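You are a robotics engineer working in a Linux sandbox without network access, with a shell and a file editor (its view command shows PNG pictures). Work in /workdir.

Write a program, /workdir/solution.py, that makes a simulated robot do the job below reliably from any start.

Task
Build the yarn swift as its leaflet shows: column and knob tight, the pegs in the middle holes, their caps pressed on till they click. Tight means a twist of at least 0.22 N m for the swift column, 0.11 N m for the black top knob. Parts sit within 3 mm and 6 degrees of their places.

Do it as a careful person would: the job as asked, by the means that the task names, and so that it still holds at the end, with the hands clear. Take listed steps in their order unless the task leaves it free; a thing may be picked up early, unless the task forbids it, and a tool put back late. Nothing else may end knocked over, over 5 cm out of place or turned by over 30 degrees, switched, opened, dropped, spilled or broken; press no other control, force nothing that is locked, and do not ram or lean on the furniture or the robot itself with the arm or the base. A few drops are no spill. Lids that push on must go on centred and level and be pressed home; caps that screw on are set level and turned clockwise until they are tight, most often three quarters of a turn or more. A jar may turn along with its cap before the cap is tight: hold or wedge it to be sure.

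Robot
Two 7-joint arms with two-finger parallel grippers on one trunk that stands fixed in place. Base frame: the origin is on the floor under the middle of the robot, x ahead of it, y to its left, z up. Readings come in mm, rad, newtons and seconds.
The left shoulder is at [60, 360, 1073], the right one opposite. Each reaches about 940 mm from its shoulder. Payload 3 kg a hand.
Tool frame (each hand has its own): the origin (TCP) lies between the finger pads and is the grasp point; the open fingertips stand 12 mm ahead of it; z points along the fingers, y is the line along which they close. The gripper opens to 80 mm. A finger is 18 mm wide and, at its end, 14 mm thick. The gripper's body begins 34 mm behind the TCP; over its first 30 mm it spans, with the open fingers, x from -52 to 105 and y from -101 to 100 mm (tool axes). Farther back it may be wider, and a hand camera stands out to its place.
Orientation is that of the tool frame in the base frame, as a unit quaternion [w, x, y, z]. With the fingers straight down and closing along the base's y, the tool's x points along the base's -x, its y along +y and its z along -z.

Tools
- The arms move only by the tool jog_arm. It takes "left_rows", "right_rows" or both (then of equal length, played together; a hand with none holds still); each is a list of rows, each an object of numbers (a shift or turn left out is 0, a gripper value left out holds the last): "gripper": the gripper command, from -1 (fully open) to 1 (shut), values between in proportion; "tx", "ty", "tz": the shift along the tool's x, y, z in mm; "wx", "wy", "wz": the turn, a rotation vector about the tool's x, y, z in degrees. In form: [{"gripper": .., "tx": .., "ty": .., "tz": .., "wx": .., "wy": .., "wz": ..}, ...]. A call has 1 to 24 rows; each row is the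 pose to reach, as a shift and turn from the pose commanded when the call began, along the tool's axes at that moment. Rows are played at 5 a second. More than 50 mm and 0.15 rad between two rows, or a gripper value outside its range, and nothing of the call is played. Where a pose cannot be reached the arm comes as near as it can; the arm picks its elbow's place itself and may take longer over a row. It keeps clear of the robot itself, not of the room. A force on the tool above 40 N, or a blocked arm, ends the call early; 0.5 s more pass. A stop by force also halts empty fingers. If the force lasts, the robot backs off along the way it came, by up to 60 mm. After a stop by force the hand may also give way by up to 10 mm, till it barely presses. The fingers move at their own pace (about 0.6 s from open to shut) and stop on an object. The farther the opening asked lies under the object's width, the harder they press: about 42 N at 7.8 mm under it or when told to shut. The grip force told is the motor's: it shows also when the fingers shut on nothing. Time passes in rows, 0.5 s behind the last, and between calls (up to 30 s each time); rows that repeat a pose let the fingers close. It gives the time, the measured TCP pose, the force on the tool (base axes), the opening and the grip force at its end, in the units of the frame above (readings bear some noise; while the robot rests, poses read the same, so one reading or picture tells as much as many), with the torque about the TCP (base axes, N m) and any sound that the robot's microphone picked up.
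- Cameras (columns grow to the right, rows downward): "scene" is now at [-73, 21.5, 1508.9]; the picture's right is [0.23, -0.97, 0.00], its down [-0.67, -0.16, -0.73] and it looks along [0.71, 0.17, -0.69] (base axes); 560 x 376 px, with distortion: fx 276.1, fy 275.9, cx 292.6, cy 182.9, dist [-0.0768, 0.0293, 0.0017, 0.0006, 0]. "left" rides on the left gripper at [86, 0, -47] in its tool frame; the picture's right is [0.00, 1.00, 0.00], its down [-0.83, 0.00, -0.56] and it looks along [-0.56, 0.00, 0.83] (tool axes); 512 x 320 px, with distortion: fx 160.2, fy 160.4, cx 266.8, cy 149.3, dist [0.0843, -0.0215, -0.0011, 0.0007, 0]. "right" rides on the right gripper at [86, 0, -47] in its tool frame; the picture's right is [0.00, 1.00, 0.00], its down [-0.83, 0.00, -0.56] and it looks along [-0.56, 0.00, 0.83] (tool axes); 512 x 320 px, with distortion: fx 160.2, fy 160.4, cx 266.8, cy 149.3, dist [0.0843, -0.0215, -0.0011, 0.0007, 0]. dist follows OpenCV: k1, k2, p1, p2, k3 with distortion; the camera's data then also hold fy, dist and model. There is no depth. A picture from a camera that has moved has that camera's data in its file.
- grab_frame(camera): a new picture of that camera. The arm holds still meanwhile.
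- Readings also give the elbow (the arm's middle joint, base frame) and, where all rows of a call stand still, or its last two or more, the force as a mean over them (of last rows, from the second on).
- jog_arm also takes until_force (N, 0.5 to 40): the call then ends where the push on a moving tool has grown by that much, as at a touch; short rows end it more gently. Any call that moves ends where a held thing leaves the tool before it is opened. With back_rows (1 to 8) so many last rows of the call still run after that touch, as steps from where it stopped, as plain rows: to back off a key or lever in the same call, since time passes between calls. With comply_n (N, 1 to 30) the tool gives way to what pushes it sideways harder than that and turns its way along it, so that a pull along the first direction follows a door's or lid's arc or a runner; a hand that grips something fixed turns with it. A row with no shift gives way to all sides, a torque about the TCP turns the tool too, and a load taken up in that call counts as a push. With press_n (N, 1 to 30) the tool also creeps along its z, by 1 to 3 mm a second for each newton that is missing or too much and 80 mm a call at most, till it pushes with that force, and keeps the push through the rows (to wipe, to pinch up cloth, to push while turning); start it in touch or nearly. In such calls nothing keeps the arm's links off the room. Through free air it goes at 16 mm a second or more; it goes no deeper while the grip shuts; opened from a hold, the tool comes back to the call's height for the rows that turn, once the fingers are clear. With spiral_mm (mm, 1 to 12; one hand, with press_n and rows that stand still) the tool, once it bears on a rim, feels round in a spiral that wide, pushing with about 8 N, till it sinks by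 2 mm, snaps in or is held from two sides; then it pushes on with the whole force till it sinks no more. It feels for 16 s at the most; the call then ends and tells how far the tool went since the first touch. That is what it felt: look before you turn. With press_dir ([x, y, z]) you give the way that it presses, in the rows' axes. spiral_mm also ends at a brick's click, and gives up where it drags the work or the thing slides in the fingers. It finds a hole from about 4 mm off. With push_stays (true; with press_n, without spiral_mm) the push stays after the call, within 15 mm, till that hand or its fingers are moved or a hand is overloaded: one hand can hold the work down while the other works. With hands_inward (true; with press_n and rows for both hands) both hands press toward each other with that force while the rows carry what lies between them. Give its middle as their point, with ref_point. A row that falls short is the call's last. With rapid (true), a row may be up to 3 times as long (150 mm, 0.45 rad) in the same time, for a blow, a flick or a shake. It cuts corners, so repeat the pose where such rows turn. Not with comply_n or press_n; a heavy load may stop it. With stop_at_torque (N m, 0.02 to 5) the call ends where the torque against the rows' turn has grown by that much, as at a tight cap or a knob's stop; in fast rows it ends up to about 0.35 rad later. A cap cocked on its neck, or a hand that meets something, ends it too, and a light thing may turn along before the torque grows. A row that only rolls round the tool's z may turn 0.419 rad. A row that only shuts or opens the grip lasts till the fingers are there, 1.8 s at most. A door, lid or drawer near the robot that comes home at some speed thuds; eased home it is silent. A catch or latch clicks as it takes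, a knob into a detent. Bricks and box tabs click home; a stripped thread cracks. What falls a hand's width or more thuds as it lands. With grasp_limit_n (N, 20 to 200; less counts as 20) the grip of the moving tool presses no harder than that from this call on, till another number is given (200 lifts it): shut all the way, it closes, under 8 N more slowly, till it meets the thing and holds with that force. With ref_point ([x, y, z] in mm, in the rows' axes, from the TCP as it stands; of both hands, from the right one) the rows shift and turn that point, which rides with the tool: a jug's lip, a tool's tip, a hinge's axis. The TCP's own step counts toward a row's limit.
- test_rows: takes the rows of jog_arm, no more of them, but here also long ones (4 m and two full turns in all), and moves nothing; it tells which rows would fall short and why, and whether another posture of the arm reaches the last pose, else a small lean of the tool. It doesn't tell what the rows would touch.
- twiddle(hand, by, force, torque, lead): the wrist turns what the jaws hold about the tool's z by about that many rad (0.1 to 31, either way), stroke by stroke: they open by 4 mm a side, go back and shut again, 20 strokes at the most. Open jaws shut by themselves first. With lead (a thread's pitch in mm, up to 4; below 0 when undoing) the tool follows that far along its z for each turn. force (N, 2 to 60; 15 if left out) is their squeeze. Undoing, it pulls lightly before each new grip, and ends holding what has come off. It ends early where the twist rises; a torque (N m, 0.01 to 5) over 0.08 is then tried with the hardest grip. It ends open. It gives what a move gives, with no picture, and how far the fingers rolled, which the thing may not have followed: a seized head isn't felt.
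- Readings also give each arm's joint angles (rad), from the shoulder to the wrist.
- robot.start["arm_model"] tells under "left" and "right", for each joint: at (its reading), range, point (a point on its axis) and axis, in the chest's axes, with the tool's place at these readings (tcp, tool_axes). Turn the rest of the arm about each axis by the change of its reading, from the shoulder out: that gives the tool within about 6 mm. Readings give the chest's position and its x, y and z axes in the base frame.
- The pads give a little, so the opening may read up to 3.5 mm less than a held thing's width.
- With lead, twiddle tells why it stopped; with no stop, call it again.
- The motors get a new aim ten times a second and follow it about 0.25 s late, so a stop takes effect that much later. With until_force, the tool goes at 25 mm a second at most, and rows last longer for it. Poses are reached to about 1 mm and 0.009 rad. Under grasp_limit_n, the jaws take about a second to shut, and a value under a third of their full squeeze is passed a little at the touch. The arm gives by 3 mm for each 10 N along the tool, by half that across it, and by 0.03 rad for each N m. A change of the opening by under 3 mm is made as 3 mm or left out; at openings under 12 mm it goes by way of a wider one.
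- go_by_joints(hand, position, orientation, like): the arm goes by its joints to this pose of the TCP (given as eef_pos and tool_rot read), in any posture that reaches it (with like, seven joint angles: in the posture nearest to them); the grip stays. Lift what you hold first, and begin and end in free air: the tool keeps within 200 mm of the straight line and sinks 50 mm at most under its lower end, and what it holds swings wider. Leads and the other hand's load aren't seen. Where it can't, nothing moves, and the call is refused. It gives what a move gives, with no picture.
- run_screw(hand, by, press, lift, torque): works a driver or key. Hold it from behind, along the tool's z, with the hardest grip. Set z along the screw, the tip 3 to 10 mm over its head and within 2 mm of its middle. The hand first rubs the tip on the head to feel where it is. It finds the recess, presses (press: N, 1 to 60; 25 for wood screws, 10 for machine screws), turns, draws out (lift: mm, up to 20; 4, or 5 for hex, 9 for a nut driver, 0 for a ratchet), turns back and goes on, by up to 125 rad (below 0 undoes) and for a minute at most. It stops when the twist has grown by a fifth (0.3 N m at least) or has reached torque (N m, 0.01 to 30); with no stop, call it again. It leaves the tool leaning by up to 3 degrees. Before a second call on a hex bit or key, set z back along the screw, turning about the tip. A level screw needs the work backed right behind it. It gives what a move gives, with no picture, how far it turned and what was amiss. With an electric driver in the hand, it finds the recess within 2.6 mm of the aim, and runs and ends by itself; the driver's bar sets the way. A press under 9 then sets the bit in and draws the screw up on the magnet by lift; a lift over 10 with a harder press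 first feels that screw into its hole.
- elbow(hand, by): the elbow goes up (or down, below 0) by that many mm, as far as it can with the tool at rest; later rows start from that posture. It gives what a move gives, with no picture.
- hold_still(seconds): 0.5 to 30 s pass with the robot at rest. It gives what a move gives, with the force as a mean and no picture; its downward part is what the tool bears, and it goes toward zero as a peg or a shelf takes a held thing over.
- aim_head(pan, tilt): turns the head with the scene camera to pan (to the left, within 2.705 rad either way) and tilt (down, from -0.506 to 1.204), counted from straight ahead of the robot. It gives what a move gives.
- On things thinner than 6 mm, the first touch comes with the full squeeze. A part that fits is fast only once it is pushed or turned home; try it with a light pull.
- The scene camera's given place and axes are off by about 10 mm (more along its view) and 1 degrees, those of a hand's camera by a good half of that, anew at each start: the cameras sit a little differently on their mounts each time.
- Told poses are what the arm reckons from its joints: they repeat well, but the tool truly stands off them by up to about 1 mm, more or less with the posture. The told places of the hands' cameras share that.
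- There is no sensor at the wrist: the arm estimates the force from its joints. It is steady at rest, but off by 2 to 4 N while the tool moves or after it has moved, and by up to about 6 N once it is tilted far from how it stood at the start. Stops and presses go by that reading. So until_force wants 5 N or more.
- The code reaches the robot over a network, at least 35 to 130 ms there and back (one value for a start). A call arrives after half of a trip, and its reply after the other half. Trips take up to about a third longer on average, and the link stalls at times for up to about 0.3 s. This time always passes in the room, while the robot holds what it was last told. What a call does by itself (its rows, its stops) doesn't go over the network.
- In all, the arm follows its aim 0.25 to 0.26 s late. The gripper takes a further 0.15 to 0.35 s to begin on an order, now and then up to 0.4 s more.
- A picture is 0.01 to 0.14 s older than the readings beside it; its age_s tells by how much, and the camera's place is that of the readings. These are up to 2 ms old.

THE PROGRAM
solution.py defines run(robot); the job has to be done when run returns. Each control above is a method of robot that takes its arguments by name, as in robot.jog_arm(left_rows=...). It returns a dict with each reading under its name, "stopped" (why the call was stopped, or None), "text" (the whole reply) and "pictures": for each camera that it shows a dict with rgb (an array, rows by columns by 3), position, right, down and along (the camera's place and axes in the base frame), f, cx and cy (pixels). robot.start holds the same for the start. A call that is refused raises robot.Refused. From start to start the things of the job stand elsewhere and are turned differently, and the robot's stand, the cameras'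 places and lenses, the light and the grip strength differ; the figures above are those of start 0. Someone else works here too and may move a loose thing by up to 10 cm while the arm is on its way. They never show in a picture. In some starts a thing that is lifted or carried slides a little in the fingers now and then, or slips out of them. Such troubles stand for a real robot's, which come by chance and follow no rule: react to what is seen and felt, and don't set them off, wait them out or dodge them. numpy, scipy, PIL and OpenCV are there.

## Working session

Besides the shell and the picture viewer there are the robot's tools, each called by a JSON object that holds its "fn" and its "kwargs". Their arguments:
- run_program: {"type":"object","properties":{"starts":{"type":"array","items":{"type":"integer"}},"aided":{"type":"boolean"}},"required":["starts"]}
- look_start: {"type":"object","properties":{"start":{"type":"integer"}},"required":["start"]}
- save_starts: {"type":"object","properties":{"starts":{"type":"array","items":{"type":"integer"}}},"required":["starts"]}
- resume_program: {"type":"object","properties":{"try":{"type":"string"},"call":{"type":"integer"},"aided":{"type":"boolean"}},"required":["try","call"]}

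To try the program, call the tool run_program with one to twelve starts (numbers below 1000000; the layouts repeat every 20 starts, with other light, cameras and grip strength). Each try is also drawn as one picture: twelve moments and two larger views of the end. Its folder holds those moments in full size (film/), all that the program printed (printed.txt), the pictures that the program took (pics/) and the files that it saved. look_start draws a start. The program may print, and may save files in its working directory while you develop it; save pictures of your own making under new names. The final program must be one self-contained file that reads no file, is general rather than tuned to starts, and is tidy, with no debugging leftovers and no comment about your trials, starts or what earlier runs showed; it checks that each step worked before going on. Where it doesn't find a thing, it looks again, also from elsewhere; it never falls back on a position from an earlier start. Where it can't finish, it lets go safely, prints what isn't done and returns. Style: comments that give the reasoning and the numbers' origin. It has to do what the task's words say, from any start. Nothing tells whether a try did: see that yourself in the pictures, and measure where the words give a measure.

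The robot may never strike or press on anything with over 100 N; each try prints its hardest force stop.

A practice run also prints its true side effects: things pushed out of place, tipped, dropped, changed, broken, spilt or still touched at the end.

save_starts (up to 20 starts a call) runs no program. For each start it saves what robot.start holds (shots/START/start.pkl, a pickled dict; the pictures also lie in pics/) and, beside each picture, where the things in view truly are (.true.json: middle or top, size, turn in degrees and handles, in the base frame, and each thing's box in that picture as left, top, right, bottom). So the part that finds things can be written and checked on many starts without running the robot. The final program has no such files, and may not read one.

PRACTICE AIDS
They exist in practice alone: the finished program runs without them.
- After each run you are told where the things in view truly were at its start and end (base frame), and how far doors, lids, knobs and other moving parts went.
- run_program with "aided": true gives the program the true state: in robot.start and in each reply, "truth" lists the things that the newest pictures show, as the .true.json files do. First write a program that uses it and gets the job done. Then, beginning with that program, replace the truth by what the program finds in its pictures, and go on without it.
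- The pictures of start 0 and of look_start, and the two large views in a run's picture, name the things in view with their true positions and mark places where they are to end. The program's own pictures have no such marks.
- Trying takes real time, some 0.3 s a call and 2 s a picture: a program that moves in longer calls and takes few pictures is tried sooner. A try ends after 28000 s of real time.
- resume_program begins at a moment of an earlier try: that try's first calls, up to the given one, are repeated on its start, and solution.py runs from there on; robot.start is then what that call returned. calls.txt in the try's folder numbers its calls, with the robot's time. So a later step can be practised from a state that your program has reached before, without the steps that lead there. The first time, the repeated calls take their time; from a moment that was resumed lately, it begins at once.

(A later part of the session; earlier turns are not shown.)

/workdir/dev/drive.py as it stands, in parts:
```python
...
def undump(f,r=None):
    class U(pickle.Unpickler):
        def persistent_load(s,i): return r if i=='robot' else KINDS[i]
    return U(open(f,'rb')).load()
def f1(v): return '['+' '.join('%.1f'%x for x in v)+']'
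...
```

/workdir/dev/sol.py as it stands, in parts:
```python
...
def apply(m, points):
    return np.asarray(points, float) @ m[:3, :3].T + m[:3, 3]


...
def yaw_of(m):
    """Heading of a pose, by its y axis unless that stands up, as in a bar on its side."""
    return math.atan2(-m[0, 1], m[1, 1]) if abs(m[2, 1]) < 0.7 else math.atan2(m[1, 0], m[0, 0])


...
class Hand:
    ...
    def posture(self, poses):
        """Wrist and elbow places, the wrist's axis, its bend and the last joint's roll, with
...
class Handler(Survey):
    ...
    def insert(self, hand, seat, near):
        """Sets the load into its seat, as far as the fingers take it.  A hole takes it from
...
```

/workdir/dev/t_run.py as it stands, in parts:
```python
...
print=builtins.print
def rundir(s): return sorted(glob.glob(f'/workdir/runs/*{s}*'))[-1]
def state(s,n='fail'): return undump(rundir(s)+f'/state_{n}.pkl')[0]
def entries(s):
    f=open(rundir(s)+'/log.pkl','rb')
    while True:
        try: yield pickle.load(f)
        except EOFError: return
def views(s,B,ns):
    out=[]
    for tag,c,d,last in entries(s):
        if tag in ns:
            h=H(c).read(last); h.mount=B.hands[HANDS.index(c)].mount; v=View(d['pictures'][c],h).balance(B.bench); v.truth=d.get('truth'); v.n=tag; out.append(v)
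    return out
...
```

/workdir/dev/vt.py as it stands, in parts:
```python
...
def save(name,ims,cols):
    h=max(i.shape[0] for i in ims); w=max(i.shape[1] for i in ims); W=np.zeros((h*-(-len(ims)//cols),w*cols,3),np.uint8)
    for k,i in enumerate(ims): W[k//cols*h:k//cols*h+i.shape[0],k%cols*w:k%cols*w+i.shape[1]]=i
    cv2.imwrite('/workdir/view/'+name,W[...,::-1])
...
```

```bash
cd /workdir; cat src/g_arm.py src/h_room.py
```

```text
# ---------------------------------------------------------------------------- the arms

DOWN = np.diag([-1.0, 1.0, -1.0])
# From the arm model: shoulder to elbow, elbow to wrist, wrist to the tool's axis, along that
# axis to the TCP, and the angle between the elbow-wrist line and the forearm's own axis.
UPPER_ARM, FOREARM, WRIST_OFFSET, TOOL_LENGTH, FOREARM_KINK = 326.6, 392.8, 88.0, 207.0, 0.211
ROLL_MIDDLE, ROLL_HALF_RANGE = -0.785, 2.862
ROW_TURN, ROW_ROLL = 0.14, 0.40    # just under jog_arm's limits for one row


def tool_pose(position, yaw, tilt=0.0):
    """Fingers down with the camera facing along `yaw`; a positive tilt raises the camera."""
    return pose(position, rot(UP * yaw) @ rot((0, tilt, 0)) @ DOWN)


def yaw_and_lean(m):
    """A tool's orientation as a turn about the vertical and then a lean (rotation vector)."""
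    axis = cross(-UP, m[:3, 2])
    lean = unit(axis) * math.atan2(np.linalg.norm(axis), -m[2, 2])
    level = rot(-lean) @ m[:3, :3]
    return math.atan2(-level[1, 0], -level[0, 0]), lean


@dataclass
class Posture:
    wrist: np.ndarray
    elbow: np.ndarray
    wrist_axis: np.ndarray
    slack: np.ndarray    # how far the arm is from being stretched
    bend: np.ndarray
    roll: np.ndarray     # from the middle of the last joint's range

    def possible(self, slack):
        """Whether the joints keep within their ranges, which for the bend is -0.58 to 3.12."""
        return ((self.slack > slack) & (self.slack < 480) & (self.bend > -0.52) & (self.bend < 2.8)
                & (np.abs(self.roll) < ROLL_HALF_RANGE - 0.2))


class Hand:
    """One arm: what it can reach, its readings and its elementary moves."""

    def __init__(self, robot, name):
        self.robot, self.name = robot, name
        self.side = 1 if name == "left" else -1
        self.shoulder = np.array([60.0, 360.0 * self.side, 1073.0])
        self.mount = NOMINAL_MOUNT.copy()
        self.load = None               # the part that it holds, posed in the tool's frame
        self.mishaps = []              # the tool's poses in moves that went wrong
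        self.clicks = 0                # how many it has heard
        self.read(robot.start)
        self.aim = self.pose.copy()    # the commanded pose, from which jog_arm's rows count

    def posture(self, poses):
        """Wrist and elbow places, the wrist's axis, its bend and the last joint's roll, with
        the elbow up."""
        x, z = poses[..., :3, 0], poses[..., :3, 2]
        flange = poses[..., :3, 3] - TOOL_LENGTH * z - self.shoulder
        offset = in_plane = unit(cross(z, cross(UP, unit(flange * (1, 1, 0)))))
        for _ in range(3):
            wrist = flange - WRIST_OFFSET * offset
            span, along = np.linalg.norm(wrist, axis=-1, keepdims=True), unit(wrist)
            up = unit(UP - along[..., 2:] * along)
            angle = np.arccos(np.clip((FOREARM ** 2 + span ** 2 - UPPER_ARM ** 2)
                                      / (2 * FOREARM * span), -1, 1))
            axis = np.cos(angle + FOREARM_KINK) * along - np.sin(angle + FOREARM_KINK) * up
            across = axis - dot(axis, z) * z
            sign = np.where(dot(across, in_plane) < 0, -1, 1)
            offset = unit(sign * across + 0.1 * in_plane)
        elbow = wrist - FOREARM * (np.cos(angle) * along - np.sin(angle) * up)
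        bend = sign * np.arccos(np.clip(dot(axis, z), -1, 1))
        roll = self.side * np.arctan2(dot(cross(offset, x), z), -dot(offset, x))
        return Posture(wrist + self.shoulder, elbow + self.shoulder, cross(offset, z),
                       UPPER_ARM + FOREARM - span[..., 0], bend[..., 0],
                       wrap(roll[..., 0] - ROLL_MIDDLE))

    def suits(self, poses):
        """Which poses are fit to be planned: the last joint of a leaning hand winds on as it is
        lifted, and a pose that went wrong twice is not tried again."""
        good = np.abs(self.posture(raised(poses, 170)).roll) < ROLL_HALF_RANGE - 0.22
        near = [(np.linalg.norm(poses[:, :3, 3] - m[:3, 3], axis=1) < 8)
                & (np.einsum("nij,ij->n", poses[:, :3, :3], m[:3, :3]) > 2.9) for m in self.mishaps]
        return good & (sum(near) < 2)

    def bearing(self, point):
        return math.atan2(point[1] - self.shoulder[1], point[0] - self.shoulder[0])

    def between(self, start, end, step, step_turn=ROW_TURN):
        """Poses along a straight move that eases in and out.  The hand turns the way round
        that its last joint allows."""
        (yaw, lean), (end_yaw, end_lean) = yaw_and_lean(start), yaw_and_lean(end)
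        rolls = self.posture(np.array([start, end])).roll
        expected = (self.side * (rolls[1] - rolls[0])
                    + wrap(self.bearing(end[:3, 3]) - self.bearing(start[:3, 3])))
        turn = expected + wrap(end_yaw - yaw - expected)
        shift = end[:3, 3] - start[:3, 3]
        rows = max(np.linalg.norm(shift) / step,
                   math.hypot(turn, np.linalg.norm(end_lean - lean)) / step_turn)
        steps = [1.0] if rows <= 0.5 else [0.5] + [1.0] * math.ceil(rows - 1) + [0.5]
        return [pose(start[:3, 3] + f * shift,
                     rot(lean + f * (end_lean - lean)) @ rot(UP * (yaw + f * turn)) @ DOWN)
                for f in np.cumsum(steps) / sum(steps)]

    def read(self, reply):
        w, *xyz = reply[self.name + "_tool_rot"]
        self.pose = pose(reply[self.name + "_eef_pos"], Rotation.from_quat([*xyz, w]).as_matrix())
        self.opening = reply[self.name + "_opening"]
        self.force = np.array(reply[self.name + "_ft_force"], float)
        self.twist = reply[self.name + "_wrist_torque"][2]
        self.elbow = np.array(reply[self.name + "_elbow"], float)
        self.stopped, sounds = reply["stopped"], reply["text"].partition("heard:")[2]
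        self.clicks += "snap" in sounds or "click" in sounds

    def send(self, rows, **options):
        self.read(self.robot.jog_arm(**{self.name + "_rows": rows}, **options))
        if self.stopped:
            self.aim = self.pose.copy()

    def play(self, poses, width=None, **options):
        """Goes through the poses; False if the robot stopped on the way."""
        while poses:
            # 21 rows keep the turn of one call under half a revolution.
            batch, poses = poses[:21], poses[21:]
            rows = []
            for step in inv(self.aim) @ np.array(batch):
                values = [*step[:3, 3], *rotvec(step) / DEG]
                rows.append(dict(zip(("tx", "ty", "tz", "wx", "wy", "wz"), map(float, values))))
            if width is not None:
                rows[0]["gripper"] = 1 - width / 40
            self.send(rows, **options)
            if self.stopped:
                return False
            self.aim = batch[-1]
        return True

    def error(self, goal):
        """Distance from a pose, with a degree counted as a millimetre."""
        off = inv(goal) @ self.pose
        return max(np.linalg.norm(off[:3, 3]), np.linalg.norm(rotvec(off)) / DEG)

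    def move(self, *goals, step=40.0, width=None, **options):
        """A move through free air by straight legs; raises Trouble if it doesn't get there."""
        poses = []
        for start, end in zip((self.aim, *goals), goals):
            # The arm lags behind its aim; a row's rest at each corner keeps it from cutting across.
            if not np.allclose(start, end, atol=1e-3) or not poses:
                poses += poses[-1:] + self.between(start, end, step)
        for _ in range(3):
            if not self.play(poses, width, **options):
                raise Trouble(f"the {self.name} hand was stopped: {self.stopped}")
            if self.error(goals[-1]) < 2.0:
                # The arm rests within half a millimetre of its aim, either way, so leaning the
                # reckoned aim toward the readings averages both the scatter and the drift out.
                off = inv(self.aim) @ self.pose
                self.aim = self.aim @ pose(0.3 * off[:3, 3], rot(0.3 * rotvec(off)))
                return
            self.aim = self.pose.copy()
            poses = self.between(self.aim, goals[-1], min(step, 15.0))
            poses.append(poses[-1])
        raise Trouble(f"the {self.name} hand fell short by {self.error(goals[-1]):.0f} mm")

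    def glide(self, goal, step, **options):
        """A slow, straight move that may end against something."""
        return self.play(self.between(self.aim, goal, step) + [goal], **options)

    def retreat(self, height):
        """Goes up as well as it can, wherever a trouble has left it."""
        self.glide(drawn_in(self, raised(self.aim, height)), 12)
        if self.error(self.aim) > 2:
            self.aim = self.pose.copy()

    def lag(self):
        """How far the hand is held up over its aim."""
        return self.pose[2, 3] - self.aim[2, 3]

    def roll(self, angle, advance=0.0, step=ROW_ROLL):
        """Turns about the tool's axis (clockwise from above) and advances along it."""
        count = max(math.ceil(abs(angle) / step), 1)
        self.send([{"wz": angle / DEG * k / count, "tz": advance * k / count}
                   for k in range(1, count + 1)])
        if self.stopped:
            raise Trouble(f"the {self.name} hand was stopped: {self.stopped}")
        self.aim = self.aim @ pose((0, 0, advance), rot(UP * angle))

    def roll_to(self, goal):
        """Goes to an upright pose that differs from the present one mostly by a roll."""
        rolls = self.posture(np.array([self.aim, goal])).roll
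        self.roll(self.side * (rolls[0] - rolls[1]))
        self.move(goal, step=5)

    def press(self, force, depth):
        """Sinks by small steps till it pushes that hard or hears a click; False if it sinks by
        more than `depth` instead.  The arm gives 0.3 mm per N or more."""
        free, floor, clicks = self.force[2], self.pose[2, 3] - depth, self.clicks
        for _ in range(20):
            missing = force - (self.force[2] - free)
            if missing < 2 or self.clicks > clicks:
                return True
            step = np.clip(0.3 * missing, 1, 2.5)
            if self.pose[2, 3] < floor or not self.glide(raised(self.aim, -step), 6):
                break
        return False

    def mean_twist(self, step, count):
        """Rolls on by steps and averages the torque: each move leaves its reading off anew, by
        about 0.1 N m."""
        twists = []
        for _ in range(count):
            self.roll(step)
            twists.append(self.twist)
        return float(np.mean(twists))

    def raise_elbow(self):
        """The arm lets its elbow wander; reach and clearances are reckoned with it up."""
        if math.dist(self.elbow, self.posture(self.pose).elbow) > 55:
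            self.read(self.robot.elbow(hand=self.name, by=200))

    def holds(self, kind):
        """The pads give, so a held part reads up to 3.5 mm narrower than it is."""
        return -4 < self.opening - kind.grip_width < 2

    def keeps_load(self):
        """Whether the load is still there, if only by its thinnest end, which is 6 wide."""
        return self.load is not None and 3 < self.opening < self.load.kind.grip_width + 6

    def check_load(self):
        if not self.keeps_load():
            raise Trouble(f"the {self.load.kind.name} slipped out of the fingers")

    def load_points(self):
        """Points over its load's bottom and top, in the tool's frame."""
        if self.load is None:
            return None
        kind = self.load.kind
        return apply(self.load.pose, np.vstack([ground(kind, 0, z) for z in (0, kind.size[2])]))

    def grip(self, width=0.0, limit=200.0):
        self.send([{"gripper": 1 - width / 40}], grasp_limit_n=limit)

    def look(self):
        return View(self.robot.grab_frame(camera=self.name)["pictures"][self.name], self)


# ---------------------------------------------------------------------------- keeping clear

# Points on the gripper in the tool's frame: palm, its far corners, the plug on one side, and
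# the camera with its bracket on the other.  The wrist and forearm are taken as balls.
BODY_POINTS = np.vstack([box_points((-21, -7, 7, 21), np.linspace(-101, 101, 17), (-34,)),
                         box_points((-24, 24), np.linspace(-101, 101, 13), (-70, -105)),
                         box_points((-30, 30), (60, 93), (-145,)),
                         box_points((-53, -38), (-16, 0, 16), (-45, -77)),
                         box_points((36, 52), (-12, 0, 12), (-55,)),
                         box_points((66, 80, 95, 110), (-15, 0, 15), (-31, -68))])
FINGER_GAP, BODY_GAP, BALL = 1.5, 5.0, 53.0    # the least that is kept; a ball's radius is 50
# The next table holds another kit.  Its nearest tall parts (x, y, radius; up to 115 high) and its
# leaflet, measured in the bench's frame:
NEXT_KIT = ((107, 727, 20), (197, 714, 20), (278, 724, 13))
NEXT_LEAFLET = pose((306, 946, 0), rot((0, 7 * DEG, 0)))
CELL, MAP_X, MAP_Y, DEEP = 2.5, (-250.0, 600.0), (-350.0, 950.0), -80.0


@functools.lru_cache
def finger_points(opening):
    half = opening / 2
    one = np.vstack([box_points((-9, -3, 3, 9), (half, half + 7, half + 14), (12,)),
                     box_points((-10, 0, 10), (half, half + 16), (0, -8)),
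                     box_points((-11, 0, 11), (half + 22,), (-16,)),
                     box_points((-11, 0, 11), (half + 27,), (-26,))])
    return np.vstack([one, one * (1, -1, 1)])


class Bench:
    """The bench with what stands fixed round it, as height maps for fingers, body and balls:
    each obstacle is widened by the gap to be kept, plus a margin."""

    def __init__(self, frame, leaflet, margin):
        self.frame, self.leaflet, self.margin = frame, leaflet, margin
        grid = plane_grid(np.eye(4), MAP_X, MAP_Y, CELL)
        x, y = grid[..., 0], grid[..., 1]
        self.maps = np.zeros((3, *x.shape), np.float32)
        for height, gap in zip(self.maps, np.add((FINGER_GAP, BODY_GAP, BALL), 2 * margin)):
            height[y > TABLE_WIDTH + 20 - gap] = 30
            height[y > TABLE_WIDTH + 85 - gap] = 70
            for post_x, post_y, radius in NEXT_KIT:
                height[np.hypot(x - post_x, y - post_y) < radius + gap] = 120
            for sheet in (inv(frame) @ leaflet.pose, NEXT_LEAFLET):
                local = apply(inv(flat(*sheet[:2, 3], yaw_of(sheet), 0)), grid)
                beside = np.maximum(np.abs(local[..., 1]) - LEAFLET.size[1] / 2, 0)
                back = local[..., 0] + 2 + np.sqrt(np.maximum(gap ** 2 - beside ** 2, 0))
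                face = np.minimum(back / math.tan(max(tilt_of(sheet) - DEG, DEG)), 310)
                np.maximum(height, face * (beside < gap), out=height)
            height[x > TABLE_DEPTH + 5 - gap] = 2000    # the wall
        # The gripper's body may hang down in front of the bench.
        self.maps[1][(x < -BODY_GAP - 2 * margin) & (self.maps[1] == 0)] = DEEP
        self.maps[2] += BALL

    def tight(self):
        return Bench(self.frame, self.leaflet, 0.0)


@functools.lru_cache(maxsize=200)
def relief(kind, pose_bytes, margin):
    """The three height maps of a part at a pose in the bench's frame, and the window of the
    bench's maps that they belong in."""
    pieces, m = [], np.frombuffer(pose_bytes).reshape(4, 4)
    for low, high, is_round in kind.shape.solids:
        corners = apply(m, box_points(*zip(low, high)))
        upright = is_round and tilt_of(m) < 0.2
        outline = corners.mean(0, keepdims=True) if upright else corners
        pieces.append((corners[:, 2].max(), (outline[:, :2] - (MAP_X[0], MAP_Y[0])) / CELL,
                       upright * (high[0] - low[0]) / 2 + margin))
    spread, pad = np.vstack([outline for _, outline, _ in pieces]), (BALL + margin + 20) / CELL
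    size = np.diff([MAP_X, MAP_Y])[:, 0] / CELL
    first = np.clip(spread.min(0) - pad, 0, size - 1).astype(int)
    last = np.clip(spread.max(0) + pad, 1, size).astype(int)
    maps = np.full((3, *(last - first)), DEEP, np.float32)
    # A ball's underside is followed in steps.
    rings = (0, 18, 30, 39, 46, 50, BALL)
    ball = [(outer, math.sqrt(BALL ** 2 - inner ** 2)) for inner, outer in zip(rings, rings[1:])]
    for height, steps in zip(maps, ([(FINGER_GAP, 0)], [(BODY_GAP, 0)], ball)):
        grown = [(top + up, outline, (radius + gap) / CELL)
                 for top, outline, radius in pieces for gap, up in steps]
        for top, outline, radius in sorted(grown, key=lambda piece: piece[0]):
            cells = ((outline - first)[:, ::-1] * 16).astype(np.int32)
            if len(cells) == 1:
                cv2.circle(height, cells[0].tolist(), int(radius * 16), top, -1, shift=4)
            else:
                hull = cv2.convexHull(cells)
                cv2.fillConvexPoly(height, hull, top, shift=4)
                cv2.polylines(height, [hull], True, top, max(round(2 * radius), 1), shift=4)
    return maps, (slice(None), *map(slice, first, last))


class Room:
    """The bench with some things on it.  Nothing is taken to overhang, so whatever is clear at
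    a pose is also clear all the way up from it."""

    def __init__(self, bench, things, berth=0.0):
        self.bench, self.things = bench, things
        self.into, self.maps = inv(bench.frame), bench.maps.copy()
        for thing in things:
            maps, window = relief(thing.kind, (self.into @ thing.pose).tobytes(),
                                  bench.margin + berth)
            np.maximum(self.maps[window], maps, out=self.maps[window])

    def headroom(self, points, layer):
        """Least height of each row of points (in the bench's frame) over what is under them."""
        height = self.maps[layer]
        i, j = ((points[..., k] * (1 / CELL) + (0.5 - low / CELL)).astype(np.int32).clip(0, n - 1)
                for k, low, n in zip((0, 1), (MAP_X[0], MAP_Y[0]), height.shape))
        return (points[..., 2] - height.take(i * height.shape[1] + j)).min(-1)

    def riding(self, poses, points, layer):
        """The same for points that ride on each of some poses."""
        m = (self.into @ poses)[:, :3].astype(np.float32)
        spread = m.reshape(-1, 4) @ np.vstack([points.T, np.ones(len(points))]).astype(np.float32)
        return self.headroom(spread.reshape(-1, 3, len(points)).transpose(0, 2, 1), layer)

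    def clear(self, hand, poses, opening, slack=4.0, above=0.0, load=None):
        """Which tool poses a hand can take with that much room left under it and under the
        points of its load."""
        arm = hand.posture(poses)
        good = arm.possible(slack)
        # The wrist's housing and the forearm's bridge stand out to the arm's left.
        back = unit(arm.elbow - arm.wrist)
        balls = [arm.wrist + a * arm.wrist_axis + b * back
                 for a, b in ((-10, 0), (30, 0), (75, 0), (60, 80), (60, 160), (0, 260))]
        balls += [poses[:, :3, 3] - z * poses[:, :3, 2] for z in (160, 210, 260)]
        good &= self.headroom(apply(self.into, np.stack(balls, 1)), 2) > above
        for points, layer, least in ((finger_points(opening), 0, above),
                                     (BODY_POINTS, 1, above + 5), (load, 1, above)):
            if points is not None and good.any():
                good[good] = self.riding(poses[good], points, layer) > least
        return good

    def usable(self, hand, poses, opening, slack=4.0):
        """Which poses are clear and also fit to be planned."""
        good = self.clear(hand, poses, opening, slack)
        good[good] = hand.suits(poses[good])
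        return good

    def best(self, hand, poses, opening, cost=0.0):
        """The usable pose among a round of turns that is farthest from blocked ones, or None."""
        good = self.usable(hand, poses, opening)
        if not good.any():
            return None
        cost = cost + cramped(good, 2) + 0.2 * np.abs(hand.posture(poses).roll)
        return poses[np.argmin(np.where(good, cost, np.inf))]

    def route(self, hand, goal, opening):
        """Corners of a way for the hand: up, across as low as is clear, and down.  The arm strays
        a little at speed, so whatever stands within 20 mm of the way is passed over.  If the
        leaflet or the arm's reach forbids a straight way, it bends toward the front of the
        bench; so it does, without the margin, to get into a tight corner."""
        start, load = hand.aim, hand.load_points()
        levels = max(min(start[2, 3], goal[2, 3]), TABLE_Z + 50) + np.arange(0, 330, 22)
        front = -self.bench.frame[:3, 0]
        for bench, backs in ((self.bench, (0, 50, 100, 160, 240)), (self.bench.tight, (100, 50))):
            room = Room(bench, self.things, 20.0)
            for back, level in itertools.product(backs, levels):
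                ends = [drawn_in(hand, raised(m, max(level - m[2, 3], 0))) for m in (start, goal)]
                bends = [shifted(m, back * front) for m in ends]
                for used in (bends, bends[:1], bends[1:]) if back else [[]]:
                    corners = [ends[0], *used, ends[1]]
                    way = [m for leg in zip(corners, corners[1:])
                           for m in hand.between(*leg, 12, 0.07)]
                    if room.clear(hand, np.array(ends[:1] + way), opening, 2.0, 18.0, load).all():
                        return corners + [goal]
        raise Trouble(f"no clear way for the {hand.name} hand")


def cramped(good, span):
    """For each pose of a round of turns, how near the blocked ones are."""
    return sum(~np.roll(good, k, -1) / abs(k) for k in range(-span, span + 1) if k)


def drawn_in(hand, m, slack=5.0):
    """The pose, pulled toward the shoulder as far as it takes to reach it."""
    for _ in range(3):
        short = max(slack - hand.posture(m).slack, 0)
        m = shifted(m, -1.05 * short * heading(hand.bearing(m[:3, 3])))
    return m
```

```bash
cd /workdir; cat dev/t_run.py dev/rec.py; sed -n 78,92p runs/053_start209/calls.txt | cut -c1-260; ls runs/053_start209/pics | sed -n 60,90p | tr '\n' ' '
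```

```text
from drive import *
import glob,builtins
print=builtins.print
def rundir(s): return sorted(glob.glob(f'/workdir/runs/*{s}*'))[-1]
def state(s,n='fail'): return undump(rundir(s)+f'/state_{n}.pkl')[0]
def entries(s):
    f=open(rundir(s)+'/log.pkl','rb')
    while True:
        try: yield pickle.load(f)
        except EOFError: return
def views(s,B,ns):
    out=[]
    for tag,c,d,last in entries(s):
        if tag in ns:
            h=H(c).read(last); h.mount=B.hands[HANDS.index(c)].mount; v=View(d['pictures'][c],h).balance(B.bench); v.truth=d.get('truth'); v.n=tag; out.append(v)
    return out
def piclist(s): return [(t,c) for t,c,_,_ in entries(s)]
# recording wrapper around the robot (dev only)
import pickle,time,builtins,cv2
class Rec:
    def __init__(s,robot):
        s._r=robot; s.start=robot.start; s.last=robot.start; s.Refused=robot.Refused; s.n=0; s.truth=[]; s.all={}; s.f=open('log.pkl','wb')
    def __getattr__(s,n):
        def f(**k):
            d=getattr(s._r,n)(**k); s.n+=1
            if n=='grab_frame':
                pickle.dump((s.n,k['camera'],dict(d),{a:b for a,b in s.last.items() if a!='pictures'}),s.f); s.f.flush(); s.truth=d.get('truth') or []
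                for i,t in enumerate(s.truth): s.all[t['name']]=t
            else: s.last=d
            return d
        return f
78 163.8 s grab_frame
79 166.1 s jog_arm
80 167.3 s jog_arm
81 167.3 s grab_frame
82 168.8 s jog_arm
83 170.2 s jog_arm
84 172.6 s jog_arm
85 172.7 s grab_frame
86 175.2 s jog_arm
87 177.0 s jog_arm
88 178.5 s elbow
89 181.2 s jog_arm
90 181.3 s grab_frame
91 183.8 s jog_arm
92 185.0 s jog_arm
095_right.png 099_right.json 099_right.png 1003_right.json 1003_right.png 1008_left.json 1008_left.png 1010_left.json 1010_left.png 1013_left.json 1013_left.png 1017_left.json 1017_left.png 1019_left.json 1019_left.png 1033_left.json 1033_left.png 1037_left.json 1037_left.png 1039_left.json 1039_left.png 103_right.json 103_right.png 1042_left.json 1042_left.png 1047_left.json 1047_left.png 1049_left.json 1049_left.png 1064_left.json 1064_left.png 
```

```bash
cd /workdir/dev; cat > /tmp/a.py <<'E'
import sys; sys.path.insert(0,'/workdir/dev')
from t_run import *
B=state('053_start209',70)
F=inv(B.bench.frame)
for t in B.things: print(t.kind.name, f1(apply(F,t.place)), '%.0f'%(yaw_of(F@t.pose)/DEG))
B2=undump(rundir('053_start209')+'/trouble_86.pkl')[0]
m=B2.move; h=m.hand
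print('start',np.round(F@m.start,2)); print('end',np.round(F@m.end,2)); print('pose',np.round(F@h.pose,2))
p=h.posture(m.end); print('wrist',apply(F,p.wrist),'elbow',apply(F,p.elbow),p.slack,p.bend,p.roll, 'true elbow',apply(F,h.elbow))
vs=views('053_start209',B,[78,81,85,90])
for tag,c,d,last in entries('053_start209'):
    if tag in (85,90): print(last['text'][:900])
save('a.png',[v.rgb.astype(np.uint8) for v in vs],2)
E
OMP_NUM_THREADS=1 python /tmp/a.py; grep -n "^86\b" -A3 ../runs/053_start209/calls.txt; ls ../runs/053_start209/film
```

```text
cross foot [222.3 187.3 0.0] 178
pale arm [194.8 527.7 0.0] 0
studded foot [131.2 402.9 0.0] 37
dark arm [250.5 589.9 0.0] -174
peg rack [158.5 107.7 0.0] 15
peg [97.2 90.7 6.0] 15
peg [138.3 102.1 6.0] 15
peg [178.8 113.3 6.0] 15
peg [219.1 124.1 6.0] 15
green cap [412.0 70.5 0.0] 0
brass washer [301.4 460.7 0.0] -0
green cap [342.4 46.4 0.0] 0
black knob [296.3 124.4 0.0] 0
column [232.1 268.3 0.0] 0
green cap [79.6 238.8 0.0] -0
green cap [136.9 36.3 0.0] -0
white ring [269.8 409.6 0.0] 0
start [[  0.45   0.75   0.49 407.07]
 [  0.51  -0.67   0.55  63.68]
 [  0.73   0.    -0.68  15.27]
 [  0.     0.     0.     1.  ]]
end [[  0.46   0.74   0.49 283.57]
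 [  0.51  -0.67   0.54  42.83]
 [  0.73   0.    -0.68  15.27]
 [  0.     0.     0.     1.  ]]
pose [[ -0.36   0.8    0.48 283.47]
 [  0.84   0.06   0.54  42.71]
 [  0.4    0.6   -0.69  37.6 ]
 [  0.     0.     0.     1.  ]]
wrist [135.55   0.97 179.38] elbow [-152.57  -40.93  443.05] 104.35358831164285 -0.49146722614960997 -1.648649741225916 true elbow [-151.01 -155.74  424.2 ]
time_s: 172.6
left_eef_pos: [360.0, 469.2, 1040.7]
left_tool_rot: [0.0, -0.002, 1.0, 0.001]
left_ft_force: [0.2, -0.1, 0.5]
left_wrist_torque: [-0.02, 0.2, 0.01]
left_opening: 39.6
left_grip_force: 0.0
left_joint angles: [-0.532, -0.719, 0.182, 2.798, 0.134, 1.059, -0.459]
left_elbow: [-59.0, 273.2, 1364.0]
right_eef_pos: [799.2, -234.1, 784.4]
right_tool_rot: [-0.162, 0.837, 0.372, 0.366]
right_ft_force: [-3.5, 3.5, -1.9]
right_wrist_torque: [-0.29, -0.16, -0.28]
right_opening: 22.9
right_grip_force: 24.1
right_joint angles: [-0.288, 1.007, 0.565, 1.583, 1.084, 0.183, 1.175]
right_elbow: [364.0, -404.3, 1182.9]
right joints allow a turn about the tool's z of: [0.873, -6.283]
chest position: [-0.1, -0.2, 1072.9]
chest axes: [[1.0, 0.0, 0.0001], [0.0, 1.0, 0.0], [-0.0001, 0.0, 1.0]]
head pan, tilt: [0.007, 0.777]
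time_s: 181.2
left_eef_pos: [360.0, 469.2, 1040.6]
left_tool_rot: [0.0, -0.002, 1.0, 0.001]
left_ft_force: [0.2, 0.0, 0.2]
left_wrist_torque: [0.15, 0.11, -0.01]
left_opening: 39.6
left_grip_force: 0.0
left_joint angles: [-0.532, -0.719, 0.182, 2.798, 0.134, 1.059, -0.457]
left_elbow: [-59.0, 273.2, 1364.0]
right_eef_pos: [922.3, -210.3, 785.8]
right_tool_rot: [-0.162, 0.835, 0.379, 0.365]
right_ft_force: [-1.7, 2.5, -1.6]
right_wrist_torque: [-0.17, -0.13, -0.25]
right_opening: 22.8
right_grip_force: 23.6
right_joint angles: [0.136, 1.398, -0.017, 0.714, 1.035, 0.607, 1.672]
right_elbow: [383.1, -317.1, 1046.1]
right joints allow a turn about the tool's z of: [0.349, -5.585]
chest position: [0.1, -0.3, 1072.9]
chest axes: [[1.0, 0.0, -0.0001], [0.0, 1.0, 0.0001], [0.0001, -0.0001, 1.0]]
head pan, tilt: [0.007, 0.777]
stops so far: 1, the hardest at 40 N
86:86 175.2 s jog_arm
87-87 177.0 s jog_arm
88-88 178.5 s elbow
89-89 181.2 s jog_arm
00_0s.png
01_40s.png
02_121s.png
03_175s.png
04_277s.png
05_387s.png
06_590s.png
07_816s.png
08_1011s.png
09_1181s.png
10_1456s.png
11_1648s.png
```

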